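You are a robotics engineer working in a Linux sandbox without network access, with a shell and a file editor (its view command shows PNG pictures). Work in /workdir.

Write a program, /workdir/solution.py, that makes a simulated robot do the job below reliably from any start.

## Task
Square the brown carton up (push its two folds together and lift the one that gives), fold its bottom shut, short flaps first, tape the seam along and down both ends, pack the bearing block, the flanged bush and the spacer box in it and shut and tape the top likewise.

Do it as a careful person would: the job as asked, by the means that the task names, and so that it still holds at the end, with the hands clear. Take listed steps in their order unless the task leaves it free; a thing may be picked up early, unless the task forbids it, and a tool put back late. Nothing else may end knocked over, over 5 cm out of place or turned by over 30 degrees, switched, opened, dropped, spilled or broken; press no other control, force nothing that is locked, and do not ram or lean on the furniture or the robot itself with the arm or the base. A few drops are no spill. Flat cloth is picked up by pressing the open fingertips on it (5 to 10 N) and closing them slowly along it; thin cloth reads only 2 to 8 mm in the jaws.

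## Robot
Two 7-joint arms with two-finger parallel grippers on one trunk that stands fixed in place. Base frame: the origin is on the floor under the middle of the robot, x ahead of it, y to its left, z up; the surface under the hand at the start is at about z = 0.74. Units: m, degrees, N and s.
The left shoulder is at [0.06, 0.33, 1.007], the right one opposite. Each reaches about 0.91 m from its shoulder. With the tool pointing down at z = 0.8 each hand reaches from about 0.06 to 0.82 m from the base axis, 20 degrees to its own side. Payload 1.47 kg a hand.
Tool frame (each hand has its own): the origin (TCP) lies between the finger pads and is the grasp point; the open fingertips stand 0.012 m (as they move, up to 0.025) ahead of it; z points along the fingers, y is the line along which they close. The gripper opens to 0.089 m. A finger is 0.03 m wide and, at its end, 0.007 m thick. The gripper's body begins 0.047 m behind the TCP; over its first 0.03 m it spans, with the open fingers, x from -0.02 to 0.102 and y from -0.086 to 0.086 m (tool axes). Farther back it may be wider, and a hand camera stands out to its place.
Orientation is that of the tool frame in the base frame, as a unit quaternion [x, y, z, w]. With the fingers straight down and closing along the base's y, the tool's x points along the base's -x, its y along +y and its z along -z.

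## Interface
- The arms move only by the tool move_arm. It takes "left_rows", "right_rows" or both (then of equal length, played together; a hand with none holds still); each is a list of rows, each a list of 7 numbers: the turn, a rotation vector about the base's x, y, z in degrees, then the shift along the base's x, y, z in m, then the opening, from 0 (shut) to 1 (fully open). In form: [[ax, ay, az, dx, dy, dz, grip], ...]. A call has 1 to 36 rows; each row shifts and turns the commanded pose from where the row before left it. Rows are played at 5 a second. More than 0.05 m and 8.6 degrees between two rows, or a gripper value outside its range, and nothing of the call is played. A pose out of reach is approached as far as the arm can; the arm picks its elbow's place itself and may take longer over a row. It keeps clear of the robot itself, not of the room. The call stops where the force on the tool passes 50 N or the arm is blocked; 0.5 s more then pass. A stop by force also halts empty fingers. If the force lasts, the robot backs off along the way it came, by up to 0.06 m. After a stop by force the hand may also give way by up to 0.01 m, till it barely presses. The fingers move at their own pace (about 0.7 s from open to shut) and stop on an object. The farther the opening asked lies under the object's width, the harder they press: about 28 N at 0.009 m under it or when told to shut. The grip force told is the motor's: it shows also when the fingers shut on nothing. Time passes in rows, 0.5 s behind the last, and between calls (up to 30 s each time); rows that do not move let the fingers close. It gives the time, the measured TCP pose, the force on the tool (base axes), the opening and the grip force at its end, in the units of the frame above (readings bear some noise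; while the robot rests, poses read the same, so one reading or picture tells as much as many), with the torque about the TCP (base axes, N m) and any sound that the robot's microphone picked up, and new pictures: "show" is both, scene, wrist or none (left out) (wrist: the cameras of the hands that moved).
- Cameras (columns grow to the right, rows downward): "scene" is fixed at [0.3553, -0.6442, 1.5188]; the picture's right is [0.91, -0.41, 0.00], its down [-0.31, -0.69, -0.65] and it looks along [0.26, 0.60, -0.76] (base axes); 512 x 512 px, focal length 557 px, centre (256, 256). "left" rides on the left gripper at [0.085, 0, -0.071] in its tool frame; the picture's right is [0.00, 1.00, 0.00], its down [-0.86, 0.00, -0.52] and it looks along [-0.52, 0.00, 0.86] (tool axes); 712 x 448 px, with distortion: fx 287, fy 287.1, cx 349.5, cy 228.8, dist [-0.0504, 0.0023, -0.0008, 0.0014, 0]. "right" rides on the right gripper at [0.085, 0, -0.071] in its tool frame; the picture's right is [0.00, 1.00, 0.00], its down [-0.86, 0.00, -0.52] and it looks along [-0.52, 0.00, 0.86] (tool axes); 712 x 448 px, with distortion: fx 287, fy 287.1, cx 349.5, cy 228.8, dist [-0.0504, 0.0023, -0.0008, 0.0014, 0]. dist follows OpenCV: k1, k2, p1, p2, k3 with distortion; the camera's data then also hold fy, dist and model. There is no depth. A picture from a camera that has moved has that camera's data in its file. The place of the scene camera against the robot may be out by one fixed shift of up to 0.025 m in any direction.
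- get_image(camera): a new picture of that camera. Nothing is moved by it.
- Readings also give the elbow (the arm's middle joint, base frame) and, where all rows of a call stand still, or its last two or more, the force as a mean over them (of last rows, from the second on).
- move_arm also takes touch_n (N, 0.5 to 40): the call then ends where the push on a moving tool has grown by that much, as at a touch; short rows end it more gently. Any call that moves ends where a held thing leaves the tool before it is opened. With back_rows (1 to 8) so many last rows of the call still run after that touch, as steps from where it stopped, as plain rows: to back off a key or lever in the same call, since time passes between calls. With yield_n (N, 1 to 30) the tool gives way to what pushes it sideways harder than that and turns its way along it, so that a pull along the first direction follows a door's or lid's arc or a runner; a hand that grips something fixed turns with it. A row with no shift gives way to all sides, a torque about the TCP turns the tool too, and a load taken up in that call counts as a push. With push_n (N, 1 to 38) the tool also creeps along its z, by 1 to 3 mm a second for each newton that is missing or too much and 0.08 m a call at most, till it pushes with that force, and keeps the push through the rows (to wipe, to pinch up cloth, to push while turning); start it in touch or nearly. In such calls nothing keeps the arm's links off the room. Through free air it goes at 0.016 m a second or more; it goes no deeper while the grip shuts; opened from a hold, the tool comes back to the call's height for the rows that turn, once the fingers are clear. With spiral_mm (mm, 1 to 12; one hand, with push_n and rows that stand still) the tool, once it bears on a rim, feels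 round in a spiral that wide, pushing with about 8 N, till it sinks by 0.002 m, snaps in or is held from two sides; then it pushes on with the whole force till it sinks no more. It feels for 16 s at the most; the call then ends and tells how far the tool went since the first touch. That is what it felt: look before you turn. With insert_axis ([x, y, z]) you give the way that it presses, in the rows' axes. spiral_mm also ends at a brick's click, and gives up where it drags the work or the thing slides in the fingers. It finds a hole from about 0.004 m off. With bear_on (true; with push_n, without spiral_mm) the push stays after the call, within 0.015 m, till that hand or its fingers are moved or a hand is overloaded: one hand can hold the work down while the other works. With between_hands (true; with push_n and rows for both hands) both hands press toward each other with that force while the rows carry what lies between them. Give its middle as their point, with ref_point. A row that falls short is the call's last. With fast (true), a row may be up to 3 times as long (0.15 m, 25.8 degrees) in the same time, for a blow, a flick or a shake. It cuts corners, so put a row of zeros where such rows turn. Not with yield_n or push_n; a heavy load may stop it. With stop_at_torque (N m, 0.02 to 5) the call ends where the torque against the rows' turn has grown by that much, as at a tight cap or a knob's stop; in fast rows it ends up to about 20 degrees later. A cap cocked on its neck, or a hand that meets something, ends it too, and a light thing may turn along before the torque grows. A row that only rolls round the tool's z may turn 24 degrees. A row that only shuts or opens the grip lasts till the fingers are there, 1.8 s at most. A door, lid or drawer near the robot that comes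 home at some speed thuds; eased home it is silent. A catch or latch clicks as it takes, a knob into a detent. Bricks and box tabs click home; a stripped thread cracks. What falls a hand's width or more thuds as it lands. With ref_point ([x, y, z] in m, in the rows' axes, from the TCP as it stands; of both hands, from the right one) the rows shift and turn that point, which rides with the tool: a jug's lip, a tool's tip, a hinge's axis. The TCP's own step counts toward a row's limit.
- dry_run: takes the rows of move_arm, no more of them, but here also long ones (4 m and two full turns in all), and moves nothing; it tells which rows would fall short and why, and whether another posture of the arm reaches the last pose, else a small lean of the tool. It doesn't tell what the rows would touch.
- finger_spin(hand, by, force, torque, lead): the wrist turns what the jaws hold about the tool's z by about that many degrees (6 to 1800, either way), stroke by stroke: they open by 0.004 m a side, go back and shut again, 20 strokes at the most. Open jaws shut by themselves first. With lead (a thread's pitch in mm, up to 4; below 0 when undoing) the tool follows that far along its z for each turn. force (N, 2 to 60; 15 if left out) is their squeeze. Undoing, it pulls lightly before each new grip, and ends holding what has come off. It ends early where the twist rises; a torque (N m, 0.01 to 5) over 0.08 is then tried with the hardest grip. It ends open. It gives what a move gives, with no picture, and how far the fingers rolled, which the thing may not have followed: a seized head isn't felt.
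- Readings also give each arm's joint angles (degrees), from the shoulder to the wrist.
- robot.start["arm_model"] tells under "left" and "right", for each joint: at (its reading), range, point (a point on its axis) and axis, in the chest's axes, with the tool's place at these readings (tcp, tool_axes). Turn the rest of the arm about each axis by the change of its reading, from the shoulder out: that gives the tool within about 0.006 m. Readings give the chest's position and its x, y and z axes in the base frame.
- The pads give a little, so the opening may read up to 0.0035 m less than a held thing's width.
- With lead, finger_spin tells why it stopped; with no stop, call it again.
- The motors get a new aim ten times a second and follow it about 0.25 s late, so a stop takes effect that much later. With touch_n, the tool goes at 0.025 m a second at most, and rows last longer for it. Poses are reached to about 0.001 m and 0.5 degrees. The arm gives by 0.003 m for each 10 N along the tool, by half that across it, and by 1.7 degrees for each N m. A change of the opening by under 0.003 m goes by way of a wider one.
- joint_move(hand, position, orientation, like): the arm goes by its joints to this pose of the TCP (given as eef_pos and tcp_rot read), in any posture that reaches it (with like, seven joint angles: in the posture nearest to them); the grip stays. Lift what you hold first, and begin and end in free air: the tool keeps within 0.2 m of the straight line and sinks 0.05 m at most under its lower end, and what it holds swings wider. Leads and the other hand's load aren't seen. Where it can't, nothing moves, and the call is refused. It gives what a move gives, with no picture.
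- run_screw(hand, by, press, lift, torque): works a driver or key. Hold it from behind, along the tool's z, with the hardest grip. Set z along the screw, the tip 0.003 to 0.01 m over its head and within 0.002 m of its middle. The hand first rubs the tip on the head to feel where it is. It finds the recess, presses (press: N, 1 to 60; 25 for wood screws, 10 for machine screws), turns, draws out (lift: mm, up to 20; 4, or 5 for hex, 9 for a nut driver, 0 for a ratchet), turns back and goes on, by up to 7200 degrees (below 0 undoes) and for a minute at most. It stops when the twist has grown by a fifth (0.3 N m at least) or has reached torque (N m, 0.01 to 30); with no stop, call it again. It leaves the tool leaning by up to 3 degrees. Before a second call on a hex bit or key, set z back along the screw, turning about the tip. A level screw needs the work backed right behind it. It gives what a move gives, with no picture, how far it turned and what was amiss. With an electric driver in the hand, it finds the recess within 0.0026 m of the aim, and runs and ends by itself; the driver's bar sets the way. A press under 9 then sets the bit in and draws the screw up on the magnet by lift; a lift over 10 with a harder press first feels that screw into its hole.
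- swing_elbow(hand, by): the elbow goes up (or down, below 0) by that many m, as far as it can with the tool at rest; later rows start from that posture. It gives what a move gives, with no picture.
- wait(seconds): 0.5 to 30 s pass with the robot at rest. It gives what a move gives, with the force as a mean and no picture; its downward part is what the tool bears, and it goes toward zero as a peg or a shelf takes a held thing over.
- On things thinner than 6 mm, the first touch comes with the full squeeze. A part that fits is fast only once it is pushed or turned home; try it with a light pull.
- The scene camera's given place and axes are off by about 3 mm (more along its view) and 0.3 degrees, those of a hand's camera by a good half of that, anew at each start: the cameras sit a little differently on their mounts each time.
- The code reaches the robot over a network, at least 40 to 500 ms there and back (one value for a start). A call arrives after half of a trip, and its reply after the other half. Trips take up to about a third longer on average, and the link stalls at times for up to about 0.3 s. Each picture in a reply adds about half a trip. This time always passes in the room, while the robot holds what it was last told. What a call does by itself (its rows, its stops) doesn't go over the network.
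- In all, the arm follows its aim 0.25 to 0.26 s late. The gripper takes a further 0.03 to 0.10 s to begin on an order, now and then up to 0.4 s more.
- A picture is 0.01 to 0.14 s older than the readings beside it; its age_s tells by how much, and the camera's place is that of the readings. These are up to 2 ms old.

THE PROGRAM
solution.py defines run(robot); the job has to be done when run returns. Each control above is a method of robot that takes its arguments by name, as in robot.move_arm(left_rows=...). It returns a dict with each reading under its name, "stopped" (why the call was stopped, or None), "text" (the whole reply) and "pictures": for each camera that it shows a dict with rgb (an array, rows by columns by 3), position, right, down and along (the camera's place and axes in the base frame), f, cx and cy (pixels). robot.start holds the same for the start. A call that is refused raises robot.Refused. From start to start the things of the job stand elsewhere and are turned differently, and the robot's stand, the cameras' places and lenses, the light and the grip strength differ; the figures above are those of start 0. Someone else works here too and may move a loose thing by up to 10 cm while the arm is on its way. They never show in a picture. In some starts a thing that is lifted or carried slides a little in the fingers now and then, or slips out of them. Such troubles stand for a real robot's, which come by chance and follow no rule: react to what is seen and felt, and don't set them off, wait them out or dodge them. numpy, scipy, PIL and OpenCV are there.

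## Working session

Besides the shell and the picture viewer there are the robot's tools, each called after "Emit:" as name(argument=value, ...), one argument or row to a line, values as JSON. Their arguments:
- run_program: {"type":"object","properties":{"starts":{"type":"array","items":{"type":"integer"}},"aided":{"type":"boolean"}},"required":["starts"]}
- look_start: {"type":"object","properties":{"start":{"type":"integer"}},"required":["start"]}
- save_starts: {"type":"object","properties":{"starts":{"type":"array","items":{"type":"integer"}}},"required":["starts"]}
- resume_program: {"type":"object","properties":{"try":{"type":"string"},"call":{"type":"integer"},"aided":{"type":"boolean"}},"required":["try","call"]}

Start 0 reads:
time: 0.0
left_eef_pos: [0.445, 0.1269, 1.0449]
left_tcp_rot: [-0.001, 1.0, 0.0, 0.0]
left_force: [-0.2, 0.2, 0.0]
left_torque: [0.03, 0.0, -0.02]
left_width: 0.0887
left_finger_force: 0.1
left_joint angles: [40.9, -8.7, -12.1, 113.4, -1.9, 75.2, -150.6]
left_elbow: [0.0732, 0.3362, 1.3056]
right_eef_pos: [0.4187, -0.1973, 1.077]
right_tcp_rot: [0.0, 1.0, 0.0, 0.0]
right_force: [-0.5, 0.1, -0.3]
right_torque: [-0.01, 0.02, 0.02]
right_width: 0.089
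right_finger_force: 0.1
right_joint angles: [80.9, -30.4, -46.2, 116.8, -21.5, 85.6, -139.4]
right_elbow: [0.0796, -0.4519, 1.2744]
chest position: [-0.0001, 0.0, 1.0071]
chest axes: [[1.0, 0.0004, 0.0], [-0.0004, 1.0, 0.0], [0.0, 0.0, 1.0]]
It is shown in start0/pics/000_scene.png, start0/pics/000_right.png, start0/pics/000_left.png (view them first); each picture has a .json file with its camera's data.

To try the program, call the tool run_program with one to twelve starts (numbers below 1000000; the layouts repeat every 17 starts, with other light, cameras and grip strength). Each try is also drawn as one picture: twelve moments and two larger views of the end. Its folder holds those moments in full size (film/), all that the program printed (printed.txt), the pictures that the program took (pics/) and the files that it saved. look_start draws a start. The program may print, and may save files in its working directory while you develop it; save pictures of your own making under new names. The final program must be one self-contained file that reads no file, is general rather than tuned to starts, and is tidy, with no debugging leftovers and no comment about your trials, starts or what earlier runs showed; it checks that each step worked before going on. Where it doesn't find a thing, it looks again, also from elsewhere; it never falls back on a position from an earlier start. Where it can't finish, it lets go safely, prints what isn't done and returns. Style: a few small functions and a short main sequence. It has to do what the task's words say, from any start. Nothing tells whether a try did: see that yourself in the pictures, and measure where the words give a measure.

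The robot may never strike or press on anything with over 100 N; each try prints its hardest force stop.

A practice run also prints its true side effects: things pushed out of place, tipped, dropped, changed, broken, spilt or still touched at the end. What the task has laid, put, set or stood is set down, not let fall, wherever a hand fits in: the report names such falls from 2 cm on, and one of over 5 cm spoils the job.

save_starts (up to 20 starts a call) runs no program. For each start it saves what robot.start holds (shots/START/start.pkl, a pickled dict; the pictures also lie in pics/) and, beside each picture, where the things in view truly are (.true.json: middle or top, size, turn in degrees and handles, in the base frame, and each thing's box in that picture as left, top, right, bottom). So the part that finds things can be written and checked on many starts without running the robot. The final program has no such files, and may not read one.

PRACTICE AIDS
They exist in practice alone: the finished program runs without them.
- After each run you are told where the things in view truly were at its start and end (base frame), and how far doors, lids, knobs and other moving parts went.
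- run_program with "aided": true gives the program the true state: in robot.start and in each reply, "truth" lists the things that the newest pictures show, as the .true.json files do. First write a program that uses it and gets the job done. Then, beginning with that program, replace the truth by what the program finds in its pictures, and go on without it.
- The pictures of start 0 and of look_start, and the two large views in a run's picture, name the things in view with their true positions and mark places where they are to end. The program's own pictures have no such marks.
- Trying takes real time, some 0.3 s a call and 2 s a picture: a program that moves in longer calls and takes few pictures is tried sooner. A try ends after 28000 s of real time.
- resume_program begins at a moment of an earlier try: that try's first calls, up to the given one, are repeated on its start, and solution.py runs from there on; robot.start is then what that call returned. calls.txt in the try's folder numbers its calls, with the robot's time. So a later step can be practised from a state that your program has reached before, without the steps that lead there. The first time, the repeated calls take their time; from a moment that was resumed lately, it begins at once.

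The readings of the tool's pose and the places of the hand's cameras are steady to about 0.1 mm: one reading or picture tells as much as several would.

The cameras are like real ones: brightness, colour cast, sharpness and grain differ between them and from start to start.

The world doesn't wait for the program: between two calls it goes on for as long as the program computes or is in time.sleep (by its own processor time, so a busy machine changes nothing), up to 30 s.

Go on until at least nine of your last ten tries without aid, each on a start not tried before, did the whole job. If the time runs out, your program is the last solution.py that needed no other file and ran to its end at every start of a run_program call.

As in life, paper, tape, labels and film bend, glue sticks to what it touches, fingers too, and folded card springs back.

```bash
cd /workdir && ls -laR . | head -50 && cat start0/pics/*.json; nproc; free -g; python3 -c "import sys; print(sys.version)"; pip list 2>/dev/null | head -50
```

```text
.:
total 16
drwxr-xr-x  4 agent agent 4096 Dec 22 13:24 .
drwxr-xr-x 22 root  root  4096 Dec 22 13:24 ..
drwxr-xr-x  2 agent agent 4096 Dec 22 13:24 pics
drwxr-xr-x  3 agent agent 4096 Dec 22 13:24 start0

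./pics:
total 8
drwxr-xr-x 2 agent agent 4096 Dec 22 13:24 .
drwxr-xr-x 4 agent agent 4096 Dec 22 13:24 ..

./start0:
total 12
drwxr-xr-x 3 agent agent 4096 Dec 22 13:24 .
drwxr-xr-x 4 agent agent 4096 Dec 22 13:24 ..
drwxr-xr-x 2 agent agent 4096 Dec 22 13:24 pics

./start0/pics:
total 1172
drwxr-xr-x 2 agent agent   4096 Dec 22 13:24 .
drwxr-xr-x 3 agent agent   4096 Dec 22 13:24 ..
-rw-r--r-- 1 agent agent    274 Jan  1  1970 000_left.json
-rw-r--r-- 1 agent agent 399437 Jan  1  1970 000_left.png
-rw-r--r-- 1 agent agent    275 Jan  1  1970 000_right.json
-rw-r--r-- 1 agent agent 400103 Jan  1  1970 000_right.png
-rw-r--r-- 1 agent agent    199 Jan  1  1970 000_scene.json
-rw-r--r-- 1 agent agent 373603 Jan  1  1970 000_scene.png
{"position": [0.3596, 0.1269, 1.1161], "right": [-0.0018, 1.0, 0.0006], "down": [0.8562, 0.0011, 0.5166], "along": [0.5166, 0.0015, -0.8562], "f": 287.0, "cx": 349.5, "cy": 228.8, "fy": 287.1, "dist": [-0.0504, 0.0023, -0.0008, 0.0014, 0], "model": "radial", "age_s": 0.097}{"position": [0.3334, -0.1975, 1.1472], "right": [-0.0015, 1.0, 0.0004], "down": [0.8556, 0.0011, 0.5175], "along": [0.5175, 0.0011, -0.8556], "f": 287.0, "cx": 349.5, "cy": 228.8, "fy": 287.1, "dist": [-0.0504, 0.0023, -0.0008, 0.0014, 0], "model": "radial", "age_s": 0.099}{"position": [0.3553, -0.6442, 1.5188], "right": [0.9141, -0.4056, 0.0], "down": [-0.3073, -0.6927, -0.6525], "along": [0.2646, 0.5964, -0.7578], "f": 557.2, "cx": 256.0, "cy": 256.0, "age_s": 0.088}2
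               total        used        free      shared  buff/cache   available
Mem:               3           0           3           0           0           3
Swap:              0           0           0
3.13.15 (main, Aug  5 2026, 12:25:43) [GCC 15.3.0]
```

View /workdir/start0/pics/000_scene.png

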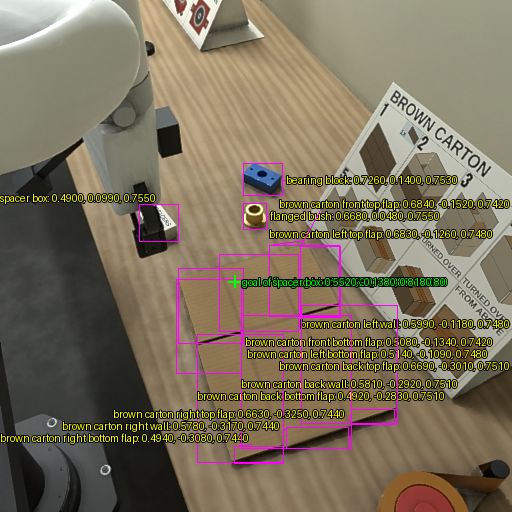

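View /workdir/start0/pics/000_right.png

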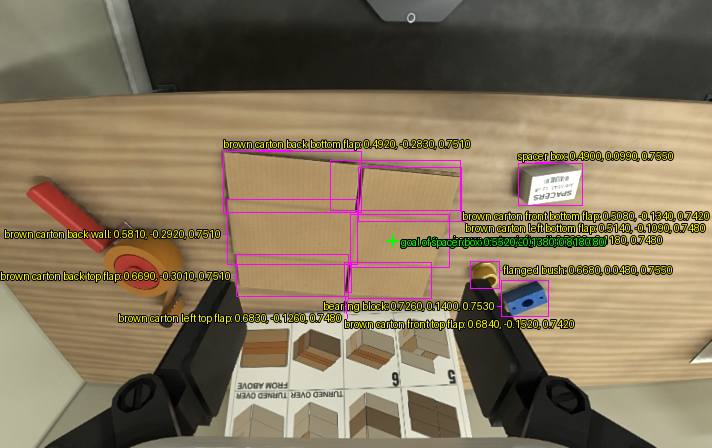

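View /workdir/start0/pics/000_left.png

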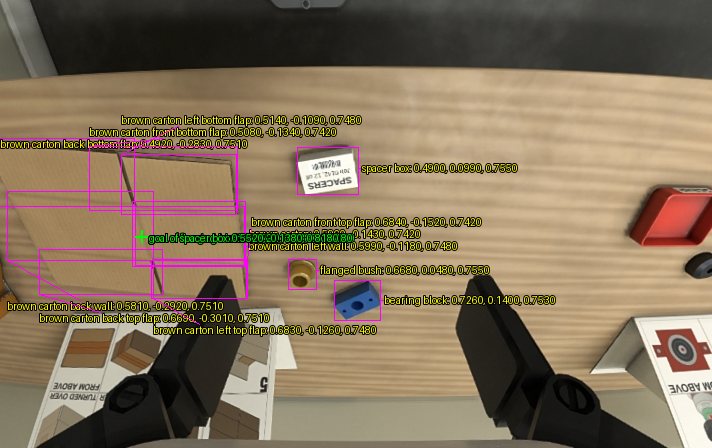

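Emit:
save_starts(
  starts=[0,1,2,3,4,5,6,7,8,9,10,11,12,13,14,15,16],
)

```text
shots/0: start.pkl, pics/000_scene.true.json, pics/000_right.true.json, pics/000_left.true.json
shots/1: start.pkl, pics/000_scene.true.json, pics/000_right.true.json, pics/000_left.true.json
shots/2: start.pkl, pics/000_scene.true.json, pics/000_right.true.json, pics/000_left.true.json
shots/3: start.pkl, pics/000_scene.true.json, pics/000_right.true.json, pics/000_left.true.json
shots/4: start.pkl, pics/000_scene.true.json, pics/000_right.true.json, pics/000_left.true.json
shots/5: start.pkl, pics/000_scene.true.json, pics/000_right.true.json, pics/000_left.true.json
shots/6: start.pkl, pics/000_scene.true.json, pics/000_right.true.json, pics/000_left.true.json
shots/7: start.pkl, pics/000_scene.true.json, pics/000_right.true.json, pics/000_left.true.json
shots/8: start.pkl, pics/000_scene.true.json, pics/000_right.true.json, pics/000_left.true.json
shots/9: start.pkl, pics/000_scene.true.json, pics/000_right.true.json, pics/000_left.true.json
shots/10: start.pkl, pics/000_scene.true.json, pics/000_right.true.json, pics/000_left.true.json
shots/11: start.pkl, pics/000_scene.true.json, pics/000_right.true.json, pics/000_left.true.json
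shots/12: start.pkl, pics/000_scene.true.json, pics/000_right.true.json, pics/000_left.true.json
shots/13: start.pkl, pics/000_scene.true.json, pics/000_right.true.json, pics/000_left.true.json
shots/14: start.pkl, pics/000_scene.true.json, pics/000_right.true.json, pics/000_left.true.json
shots/15: start.pkl, pics/000_scene.true.json, pics/000_right.true.json, pics/000_left.true.json
shots/16: start.pkl, pics/000_scene.true.json, pics/000_right.true.json, pics/000_left.true.json
```

```bash
cd /workdir && cat shots/0/pics/000_right.true.json; echo; python3 -c "
import pickle
s=pickle.load(open('shots/0/start.pkl','rb'))
for k,v in s.items():
    if k=='pictures':
        for c,p in v.items(): print(c,{a:(b if a!='rgb' else b.shape) for a,b in p.items()})
    else: print(k,':',v)
"
```

```text
{"time_s": 0.0, "things": [{"name": "brown carton", "centre": [0.596, -0.143, 0.742], "size": [0.2, 0.101, 0.004], "yaw": -96.0, "tilt": 0, "foot_top_z": [0.74, 0.743]}, {"name": "bearing block", "centre": [0.726, 0.14, 0.753], "size": [0.07, 0.04, 0.026], "yaw": -59.0, "tilt": 0, "foot_top_z": [0.74, 0.766], "box": [501, 280, 548, 316]}, {"name": "brown carton inside", "top": [0.552, -0.138, 0.818], "size": [0.188, 0.138], "yaw": -96.0}, {"name": "flanged bush", "centre": [0.668, 0.048, 0.755], "size": [0.046, 0.046, 0.03], "yaw": 69.0, "tilt": 0, "foot_top_z": [0.74, 0.77], "box": [470, 261, 499, 288]}, {"name": "spacer box", "centre": [0.49, 0.099, 0.755], "size": [0.07, 0.045, 0.03], "yaw": -81.0, "tilt": 0, "foot_top_z": [0.74, 0.77], "box": [518, 163, 582, 205]}, {"name": "brown carton back bottom flap", "centre": [0.492, -0.283, 0.751], "handles": [[0.46, -0.312, 0.751]], "moves": "turns", "axis": [-0.1, -0.99, 0.0], "pivot": [0.53, -0.287, 0.751], "now": 0.0, "shut_open":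 [90.0, 0.0], "box": [223, 151, 361, 212]}, {"name": "brown carton front bottom flap", "centre": [0.508, -0.134, 0.742], "handles": [[0.481, -0.098, 0.742]], "moves": "turns", "axis": [0.1, 0.99, 0.0], "pivot": [0.546, -0.137, 0.742], "now": 0.0, "shut_open": [90.0, 0.0], "box": [330, 160, 460, 210]}, {"name": "brown carton left bottom flap", "centre": [0.514, -0.109, 0.748], "handles": [[0.482, -0.13, 0.749]], "moves": "turns", "axis": [-0.1, -0.99, 0.03], "pivot": [0.552, -0.113, 0.748], "now": 0.0, "shut_open": [90.0, 0.0], "box": [358, 167, 461, 221]}, {"name": "brown carton right bottom flap", "centre": [0.494, -0.308, 0.744], "handles": [[0.467, -0.281, 0.744]], "moves": "turns", "axis": [0.1, 0.99, -0.03], "pivot": [0.532, -0.312, 0.744], "now": -0.0, "shut_open": [90.0, 0.0]}, {"name": "brown carton back wall", "centre": [0.581, -0.292, 0.751], "moves": "turns", "axis": [-0.99, 0.1, 0.0], "pivot": [0.571, -0.391, 0.749], "now": 178.0, "shut_open": [90.0, 0.0], "box": [227, 199, 357, 264]}, {"name": "brown carton left wall", "centre": [0.599, -0.118, 0.748], "moves": "turns", "axis": [-0.99, 0.1, 0.0], "pivot": [0.591, -0.192, 0.749], "now": 2.0, "shut_open": [90.0, 0.0], "box": [350, 214, 449, 267]}, {"name": "brown carton right wall", "centre": [0.578, -0.317, 0.744], "moves": "turns", "axis": [-0.99, 0.1, 0.0], "pivot": [0.586, -0.242, 0.743], "now": 2.0, "shut_open": [90.0, 0.0]}, {"name": "brown carton back top flap", "centre": [0.669, -0.301, 0.751], "handles": [[0.699, -0.304, 0.751]], "moves": "turns", "axis": [0.1, 0.99, 0.0], "pivot": [0.631, -0.297, 0.751], "now": 0.0, "shut_open": [90.0, 0.0], "box": [236, 254, 348, 296]}, {"name": "brown carton left top flap", "centre": [0.683, -0.126, 0.748], "handles": [[0.713, -0.129, 0.748]], "moves": "turns", "axis":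 [0.1, 0.99, -0.03], "pivot": [0.645, -0.122, 0.748], "now": 0.0, "shut_open": [90.0, 0.0], "box": [348, 262, 431, 298]}, {"name": "brown carton front top flap", "centre": [0.684, -0.152, 0.742], "handles": [[0.714, -0.155, 0.742]], "moves": "turns", "axis": [-0.1, -0.99, 0.0], "pivot": [0.646, -0.148, 0.742], "now": 0.0, "shut_open": [90.0, 0.0], "box": [344, 262, 351, 292]}, {"name": "brown carton right top flap", "centre": [0.663, -0.325, 0.744], "handles": [[0.692, -0.328, 0.744]], "moves": "turns", "axis": [-0.1, -0.99, 0.03], "pivot": [0.625, -0.321, 0.744], "now": -0.0, "shut_open": [90.0, 0.0]}]}
stopped : None
text : time: 0.0
left_eef_pos: [0.445, 0.1269, 1.0449]
left_tcp_rot: [-0.001, 1.0, 0.0, 0.0]
left_force: [-0.2, 0.2, 0.0]
left_torque: [0.03, 0.0, -0.02]
left_width: 0.0887
left_finger_force: 0.1
left_joint angles: [40.9, -8.7, -12.1, 113.4, -1.9, 75.2, -150.6]
left_elbow: [0.0732, 0.3362, 1.3056]
right_eef_pos: [0.4187, -0.1973, 1.077]
right_tcp_rot: [0.0, 1.0, 0.0, 0.0]
right_force: [-0.5, 0.1, -0.3]
right_torque: [-0.01, 0.02, 0.02]
right_width: 0.089
right_finger_force: 0.1
right_joint angles: [80.9, -30.4, -46.2, 116.8, -21.5, 85.6, -139.4]
right_elbow: [0.0796, -0.4519, 1.2744]
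chest position: [-0.0001, 0.0, 1.0071]
chest axes: [[1.0, 0.0004, 0.0], [-0.0004, 1.0, 0.0], [0.0, 0.0, 1.0]]
time : 0.0
left_eef_pos : [0.445, 0.1269, 1.0449]
left_tcp_rot : [-0.001, 1.0, 0.0, 0.0]
left_force : [-0.2, 0.2, 0.0]
left_torque : [0.03, 0.0, -0.02]
left_width : 0.0887
left_finger_force : 0.1
left_joint angles : [40.9, -8.7, -12.1, 113.4, -1.9, 75.2, -150.6]
left_elbow : [0.0732, 0.3362, 1.3056]
right_eef_pos : [0.4187, -0.1973, 1.077]
right_tcp_rot : [0.0, 1.0, 0.0, 0.0]
right_force : [-0.5, 0.1, -0.3]
right_torque : [-0.01, 0.02, 0.02]
right_width : 0.089
right_finger_force : 0.1
right_joint angles : [80.9, -30.4, -46.2, 116.8, -21.5, 85.6, -139.4]
right_elbow : [0.0796, -0.4519, 1.2744]
chest position : [-0.0001, 0.0, 1.0071]
chest axes : [[1.0, 0.0004, 0.0], [-0.0004, 1.0, 0.0], [0.0, 0.0, 1.0]]
scene {'position': array([ 0.3553, -0.6442,  1.5188]), 'right': array([ 0.9141, -0.4056,  0.    ]), 'down': array([-0.3073, -0.6927, -0.6525]), 'along': array([ 0.2646,  0.5964, -0.7578]), 'f': 557.2, 'cx': 256.0, 'cy': 256.0, 'age_s': 0.088, 'rgb': (512, 512, 3)}
right {'position': array([ 0.3334, -0.1975,  1.1472]), 'right': array([-1.5e-03,  1.0e+00,  4.0e-04]), 'down': array([0.8556, 0.0011, 0.5175]), 'along': array([ 0.5175,  0.0011, -0.8556]), 'f': 287.0, 'cx': 349.5, 'cy': 228.8, 'fy': 287.1, 'dist': array([-0.0504,  0.0023, -0.0008,  0.0014,  0.    ]), 'model': 'radial', 'age_s': 0.099, 'rgb': (448, 712, 3)}
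left {'position': array([0.3596, 0.1269, 1.1161]), 'right': array([-1.8e-03,  1.0e+00,  6.0e-04]), 'down': array([0.8562, 0.0011, 0.5166]), 'along': array([ 0.5166,  0.0015, -0.8562]), 'f': 287.0, 'cx': 349.5, 'cy': 228.8, 'fy': 287.1, 'dist': array([-0.0504,  0.0023, -0.0008,  0.0014,  0.    ]), 'model': 'radial', 'age_s': 0.097, 'rgb': (448, 712, 3)}
arm_model : {'left': {'at': [40.89, -8.74, -12.1, 113.37, -1.89, 75.19, -150.57], 'range': [[-175.0, 175.0], [-116.0, 118.0], [-175.0, 175.0], [-3.0, 181.0], [-175.0, 175.0], [-95.0, 178.0], [-175.0, 175.0]], 'point': [[0.06, 0.33, 0.0], [0.06, 0.33, 0.0], [0.0264, 0.3591, 0.2896], [0.0719, 0.3342, 0.2974], [0.3789, 0.1642, 0.2847], [0.3789, 0.1642, 0.2847], [0.4451, 0.1269, 0.1877]], 'axis': [[0.0, 0.0, -1.0], [0.6546, 0.756, 0.0], [0.1148, -0.0994, -0.9884], [0.4834, 0.8748, -0.0318], [-0.8422, 0.4746, 0.2557], [0.491, 0.8712, 0.0], [0.0, 0.0, 1.0]], 'slides': [False, False, False, False, False, False, False], 'tcp': [0.4451, 0.1269, 0.0379], 'tool_axes': [[-1.0, -0.0005, 0.0], [-0.0005, 1.0, 0.0], [0.0, 0.0, -1.0]]}, 'right': {'at': [80.9, -30.39, -46.21, 116.81, -21.53, 85.59, -139.36], 'range': [[-175.0, 175.0], [-116.0, 118.0], [-175.0, 175.0], [-3.0, 181.0], [-175.0, 175.0], [-95.0, 178.0], [-175.0, 175.0]], 'point': [[0.06, -0.33, 0.0], [0.06, -0.33, 0.0], [0.0366, -0.4764, 0.2527], [0.0789, -0.4514, 0.2711], [0.3607, -0.2469, 0.3168], [0.3607, -0.2469, 0.3168], [0.4185, -0.1975, 0.2198]], 'axis': [[0.0, 0.0, 1.0], [-0.9874, 0.1581, 0.0], [-0.08, -0.4996, 0.8626], [-0.5848, 0.7243, 0.3653], [0.7565, 0.6495, -0.0766], [-0.6514, 0.7587, -0.0007], [0.0007, -0.0003, -1.0]], 'slides': [False, False, False, False, False, False, False], 'tcp': [0.4186, -0.1975, 0.07], 'tool_axes': [[-1.0, -0.0001, -0.0007], [-0.0001, 1.0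, -0.0003], [0.0007, -0.0003, -1.0]]}}
```

```bash
cd /workdir && mkdir -p v && python3 -c "
from PIL import Image
for cam,sz,nc in (('scene',(400,400),5),('right',(534,336),3),('left',(534,336),3)):
    n=17
    nr=(n+nc-1)//nc
    M=Image.new('RGB',(sz[0]*nc,sz[1]*nr))
    for i in range(n):
        M.paste(Image.open(f'shots/{i}/pics/000_{cam}.png').resize(sz,Image.LANCZOS),((i%nc)*sz[0],(i//nc)*sz[1]))
    M.save(f'v/all_{cam}.png')
"
```

```text
(no output)
```

View /workdir/v/all_scene.png

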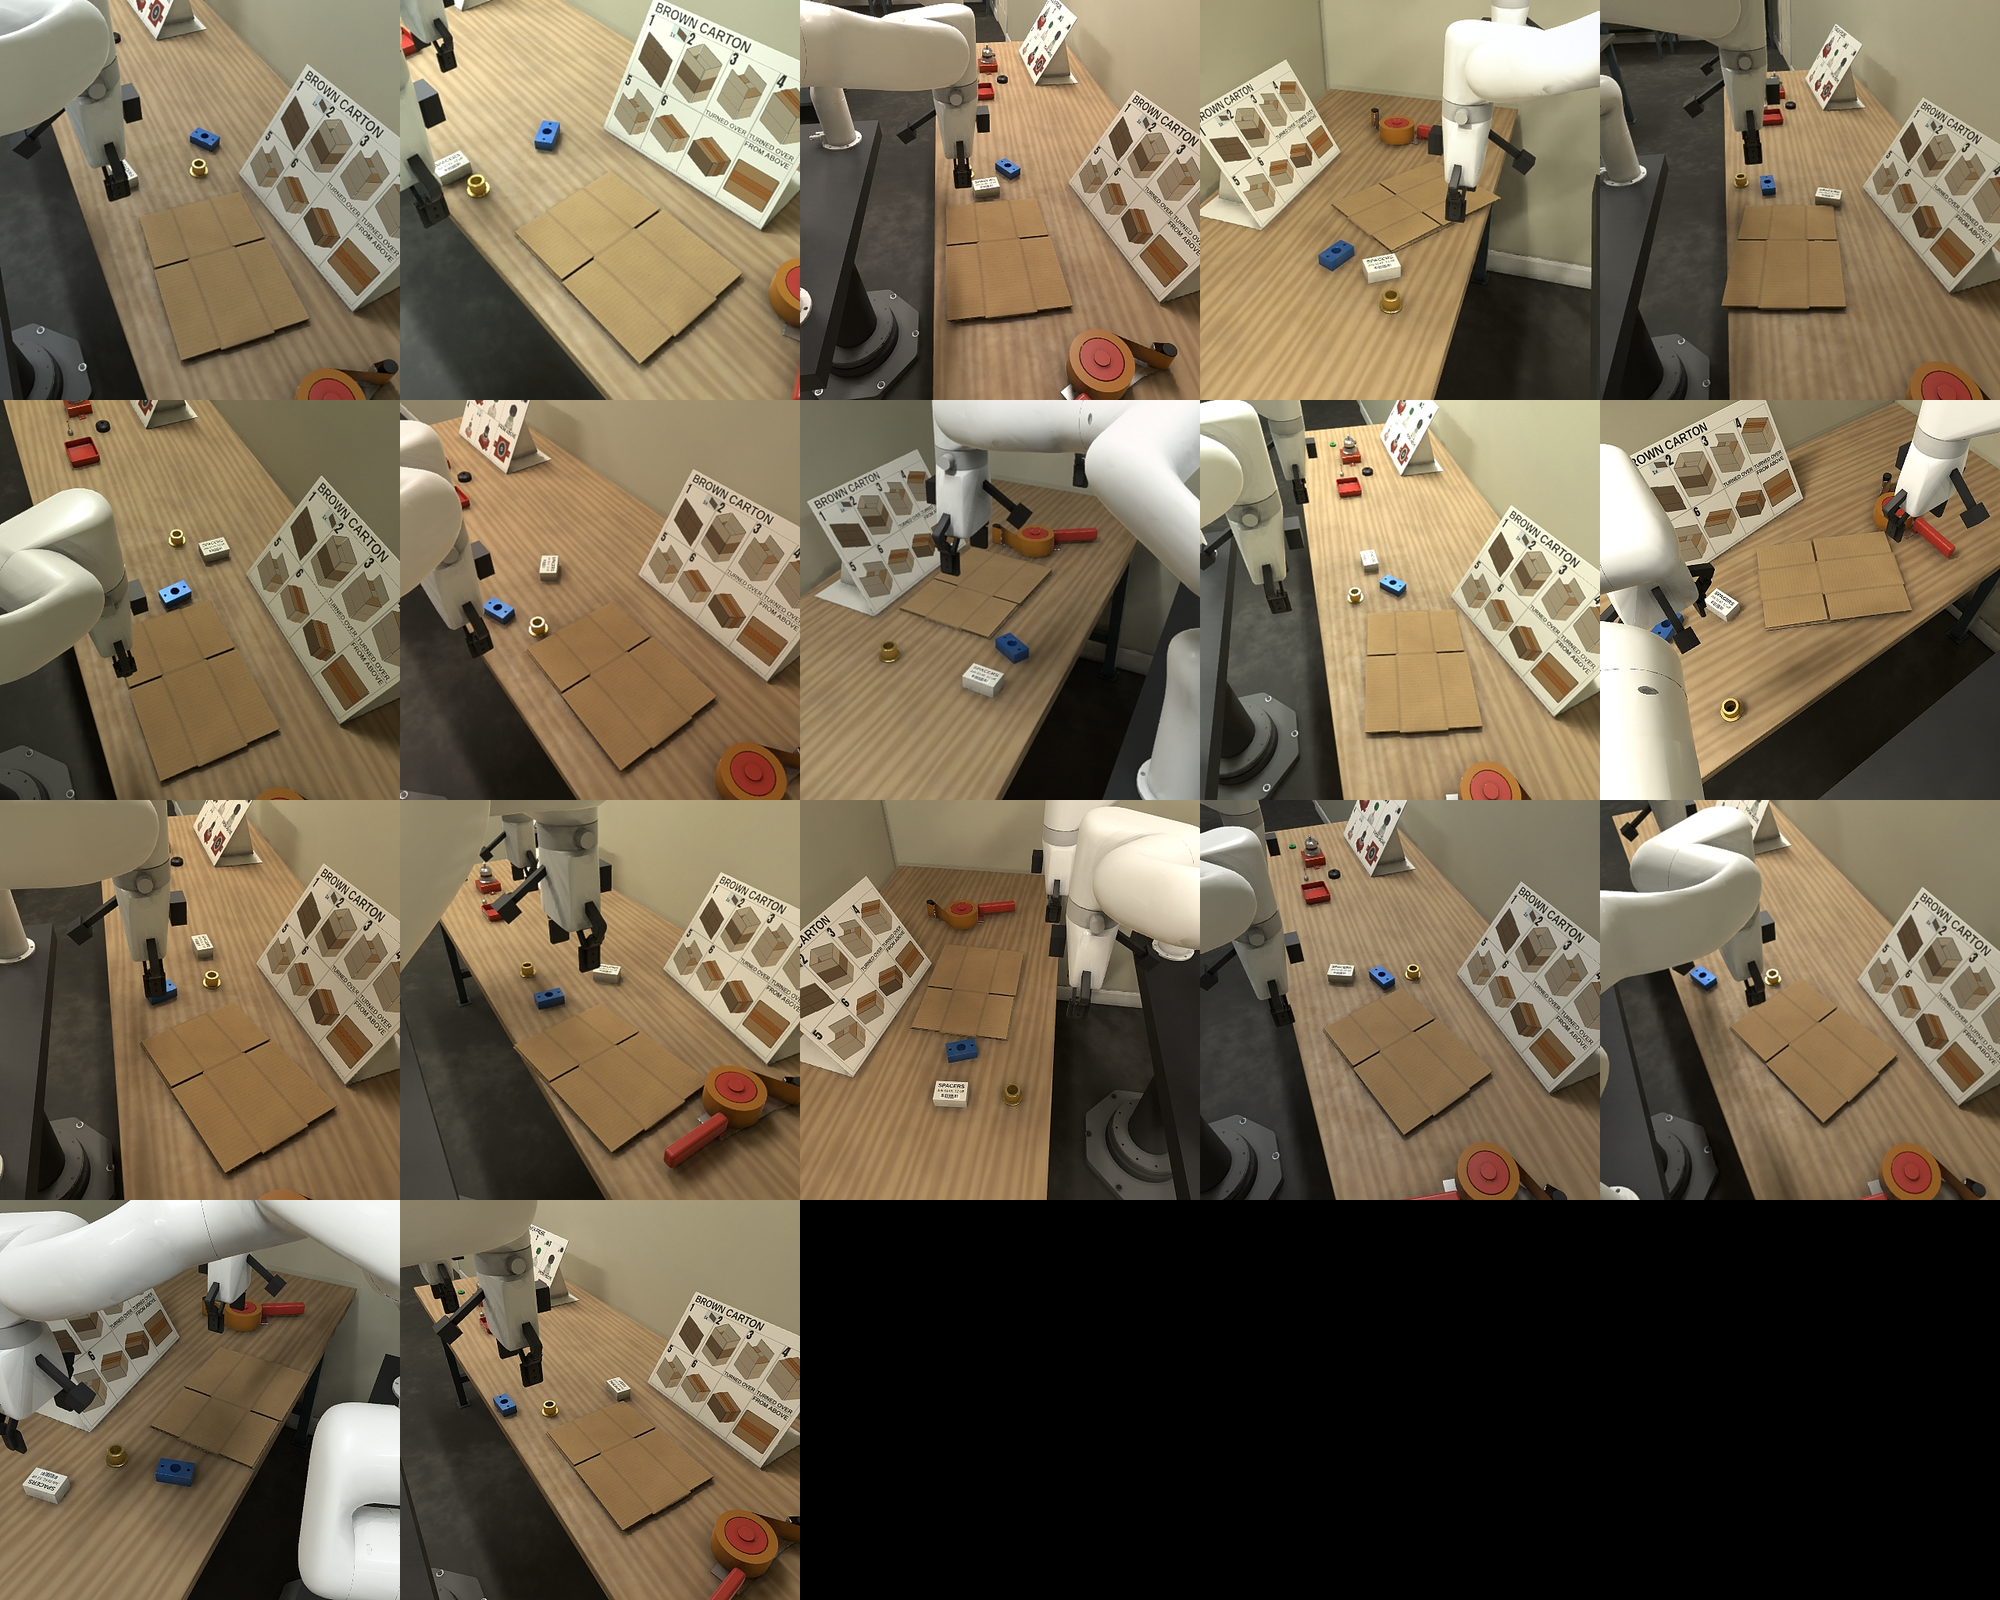

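View /workdir/v/all_right.png

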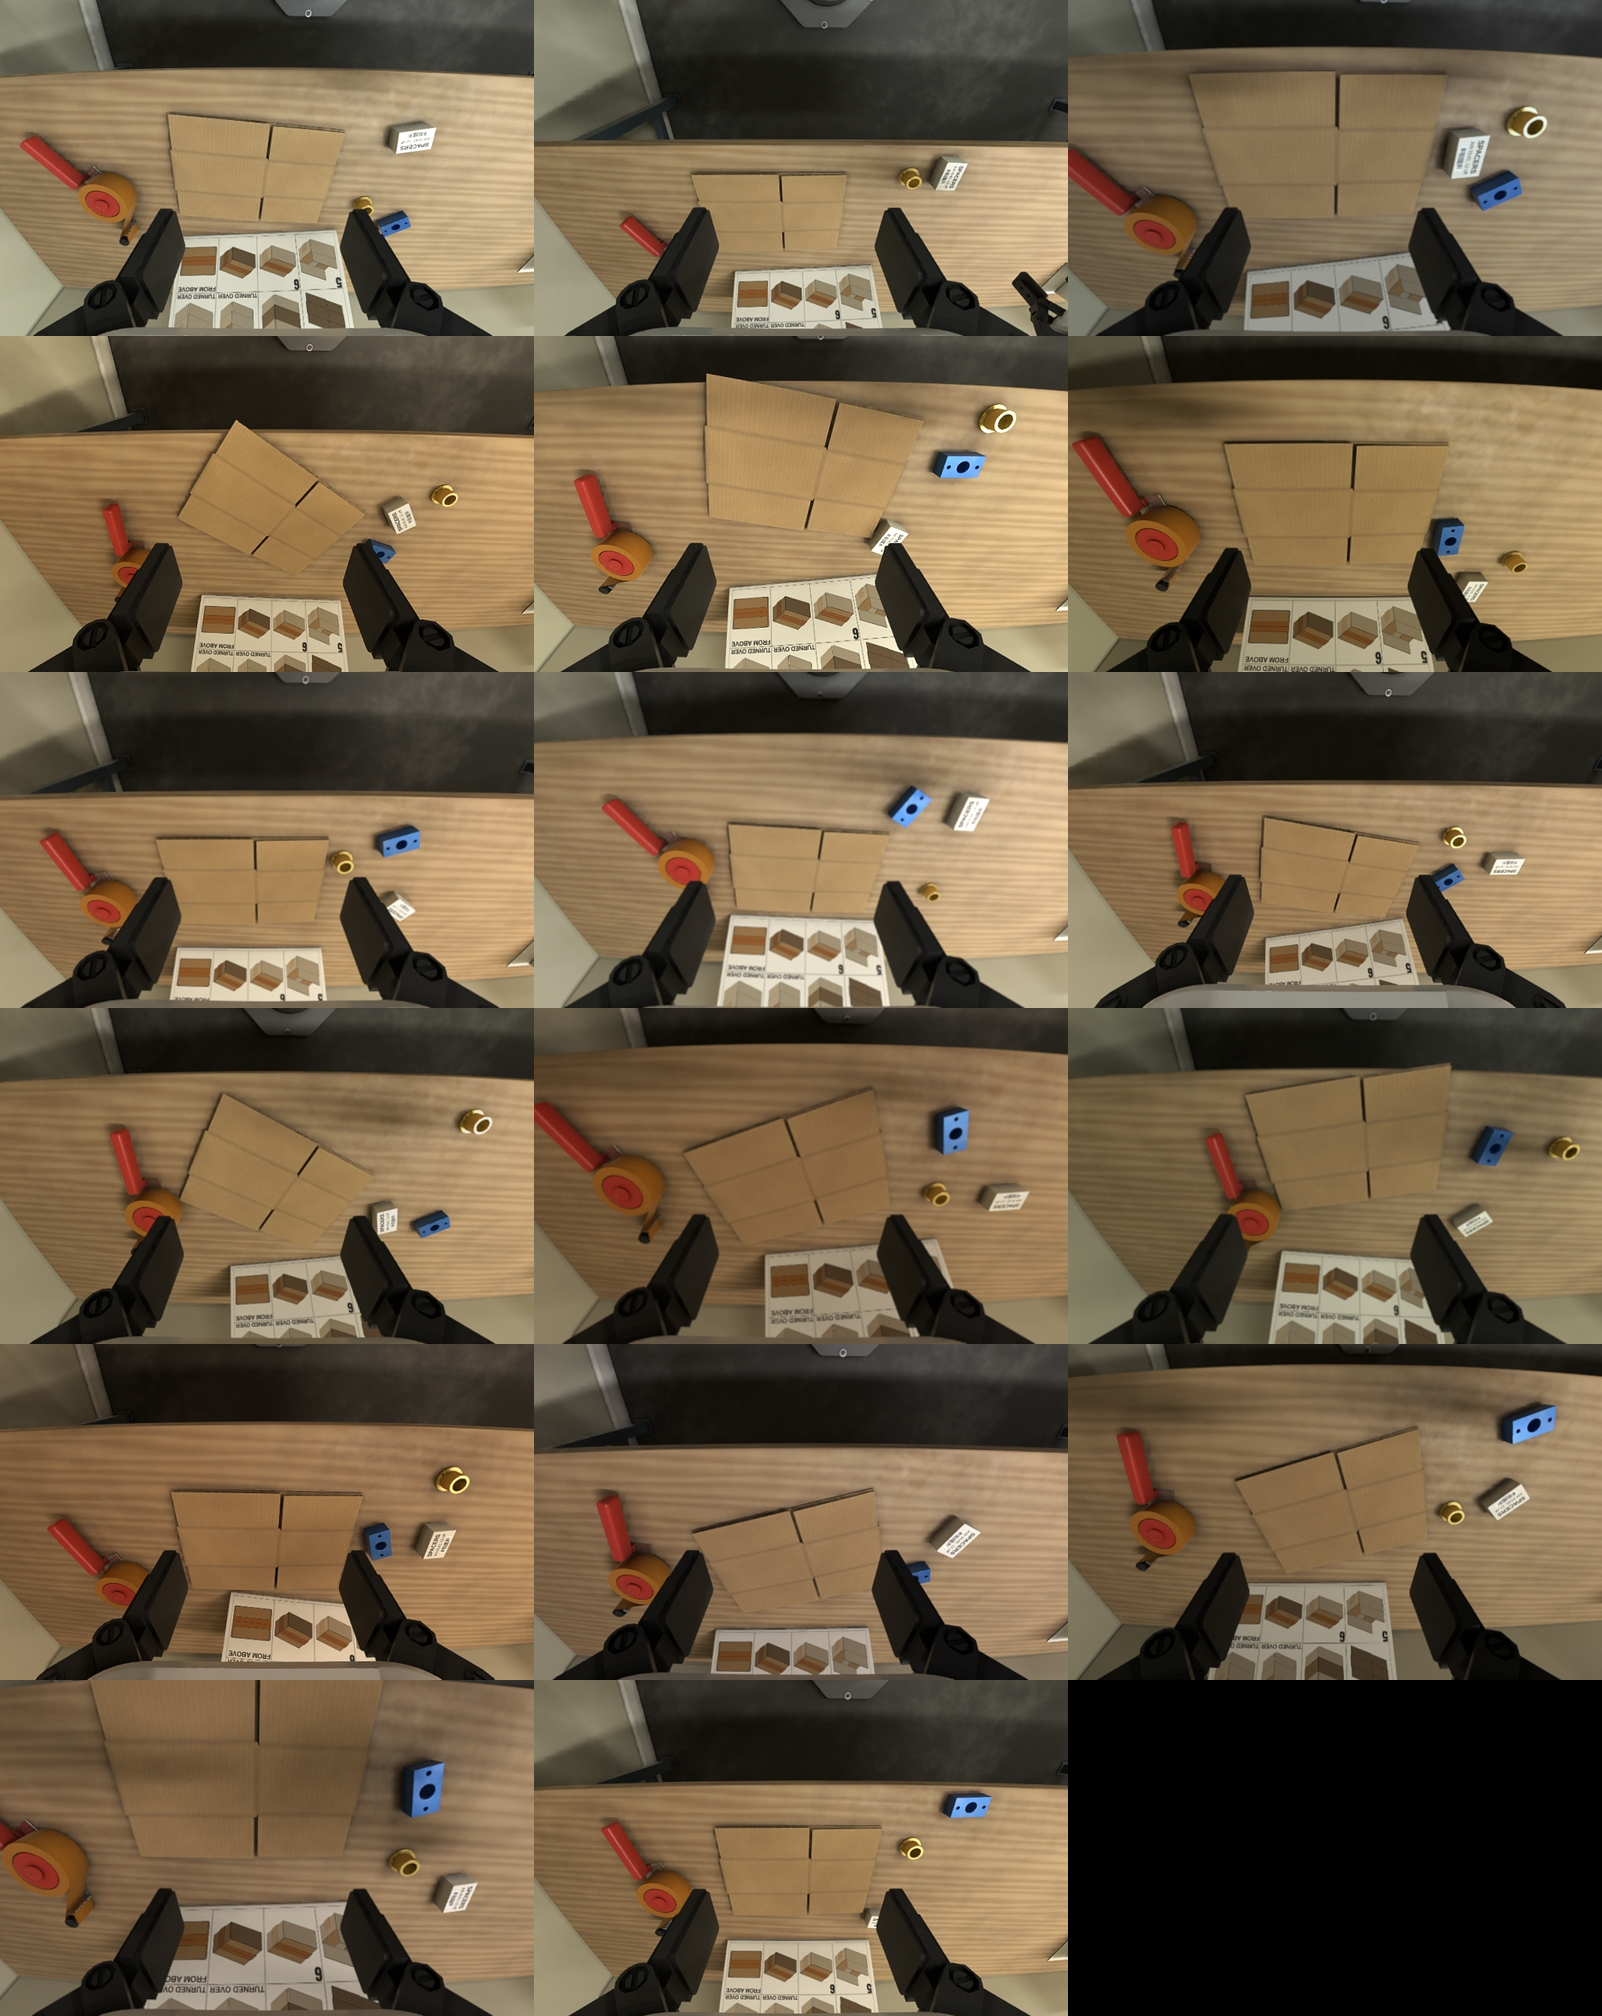

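```bash
cd /workdir && python3 -c "
import json,pickle
for i in range(17):
    T={}
    for c in ('scene','right','left'):
        for t in json.load(open(f'shots/{i}/pics/000_{c}.true.json'))['things']: T[t['name']]=t
    s=pickle.load(open(f'shots/{i}/start.pkl','rb'))
    o=[]
    for n in ('brown carton','bearing block','flanged bush','spacer box'):
        t=T[n]; o.append(f\"{t['centre']} {t['yaw']:.0f}\")
    print(i,T['brown carton']['size'],T['brown carton inside']['size'],' | '.join(o),[n for n in T if 'carton' not in n and n not in ('bearing block','flanged bush','spacer box')], s['chest position'][2], T['bearing block']['size'],T['flanged bush']['size'],T['spacer box']['size'])
"
python3 -c "
from PIL import Image
a=Image.open('shots/1/pics/000_scene.png').crop((250,0,512,300)).resize((786,900),Image.LANCZOS)
b=Image.open('shots/9/pics/000_scene.png').crop((30,0,270,220)).resize((982,900),Image.LANCZOS)
M=Image.new('RGB',(1768,900));M.paste(a,(0,0));M.paste(b,(786,0));M.save('v/a.png')
"
```

```text
0 [0.2, 0.101, 0.004] [0.188, 0.138] [0.596, -0.143, 0.742] -96 | [0.726, 0.14, 0.753] -59 | [0.668, 0.048, 0.755] 69 | [0.49, 0.099, 0.755] -81 [] 1.0071 [0.07, 0.04, 0.026] [0.046, 0.046, 0.03] [0.07, 0.045, 0.03]
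1 [0.2, 0.101, 0.004] [0.188, 0.138] [0.66, -0.108, 0.742] -90 | [0.745, 0.161, 0.753] -142 | [0.544, 0.131, 0.755] -24 | [0.529, 0.208, 0.755] -3 [] 1.0072 [0.07, 0.04, 0.026] [0.046, 0.046, 0.03] [0.07, 0.045, 0.03]
2 [0.2, 0.101, 0.004] [0.188, 0.138] [0.524, -0.146, 0.742] -90 | [0.587, 0.088, 0.753] -56 | [0.463, 0.086, 0.755] -140 | [0.514, 0.005, 0.755] 6 [] 1.0071 [0.07, 0.04, 0.026] [0.046, 0.046, 0.03] [0.07, 0.045, 0.03]
3 [0.2, 0.101, 0.004] [0.188, 0.138] [0.641, -0.12, 0.742] -125 | [0.702, 0.086, 0.753] 69 | [0.546, 0.191, 0.755] 48 | [0.595, 0.103, 0.755] -146 [] 1.0071 [0.07, 0.04, 0.026] [0.046, 0.046, 0.03] [0.07, 0.045, 0.03]
4 [0.2, 0.101, 0.004] [0.188, 0.138] [0.528, -0.012, 0.742] -100 | [0.496, 0.187, 0.753] 91 | [0.418, 0.225, 0.755] -29 | [0.661, 0.092, 0.755] -24 [] 1.0069 [0.07, 0.04, 0.026] [0.046, 0.046, 0.03] [0.07, 0.045, 0.03]
5 [0.2, 0.101, 0.004] [0.188, 0.138] [0.63, 0.005, 0.742] -90 | [0.682, 0.145, 0.753] 7 | [0.753, 0.316, 0.755] 25 | [0.827, 0.238, 0.755] -4 ['red tape gun'] 1.007 [0.07, 0.04, 0.026] [0.046, 0.046, 0.03] [0.07, 0.045, 0.03]Traceback (most recent call last):
  File "<string>", line 10, in <module>
    t=T[n]; o.append(f"{t['centre']} {t['yaw']:.0f}")
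      ~^^^
KeyError: 'brown carton'
```

View /workdir/v/a.png

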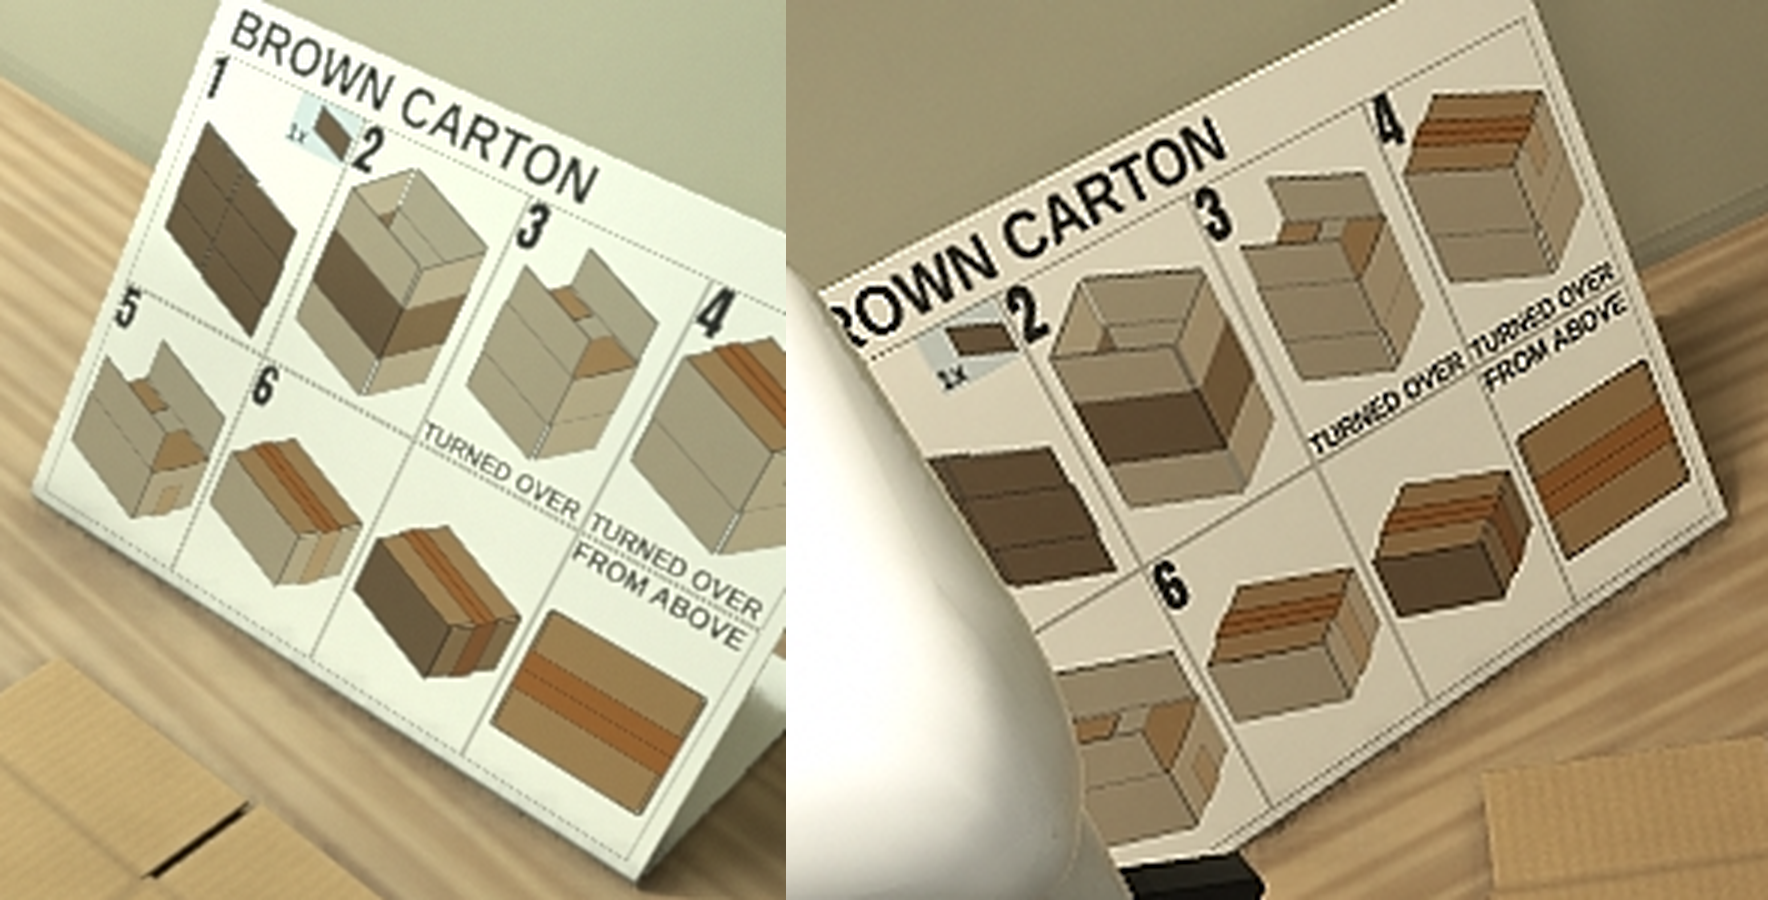

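```bash
cd /workdir && python3 -c "
import json,pickle
for i in range(17):
    T={}
    for c in ('scene','right','left'):
        for t in json.load(open(f'shots/{i}/pics/000_{c}.true.json'))['things']: T[t['name']]=t
    s=pickle.load(open(f'shots/{i}/start.pkl','rb'))
    o=[]
    for n in ('brown carton','bearing block','flanged bush','spacer box'):
        t=T.get(n); 
        if t: o.append(f\"{t['centre'][:2]} {t['yaw']:.0f}\")
        else: o.append('-')
    print(i,' | '.join(o), T['brown carton back wall']['pivot'],T['brown carton back bottom flap']['centre'],s['left_eef_pos'],s['right_eef_pos'])
    for n in T:
        if 'carton' not in n and n not in ('bearing block','flanged bush','spacer box'): print('    ',T[n])
"
python3 -c "
from PIL import Image
M=Image.new('RGB',(1800,1200))
for k,(f,b) in enumerate([('2/pics/000_scene',(330,400,500,512)),('5/pics/000_right',(0,120,270,360)),('15/pics/000_right',(0,170,200,350)),('3/pics/000_scene',(200,110,320,200)),('12/pics/000_scene',(150,100,290,190)),('11/pics/000_scene',(320,320,512,480))]):
    im=Image.open(f'shots/{f}.png').crop(b); s=min(600/im.width,600/im.height); M.paste(im.resize((int(im.width*s),int(im.height*s)),Image.LANCZOS),((k%3)*600,(k//3)*600))
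M.save('v/a.png')
"
```

```text
0 [0.596, -0.143] -96 | [0.726, 0.14] -59 | [0.668, 0.048] 69 | [0.49, 0.099] -81 [0.571, -0.391, 0.749] [0.492, -0.283, 0.751] [0.445, 0.1269, 1.0449] [0.4187, -0.1973, 1.077]Traceback (most recent call last):
  File "<string>", line 13, in <module>
    print(i,' | '.join(o), T['brown carton back wall']['pivot'],T['brown carton back bottom flap']['centre'],s['left_eef_pos'],s['right_eef_pos'])
                           ~^^^^^^^^^^^^^^^^^^^^^^^^^^
KeyError: 'brown carton back wall'
```

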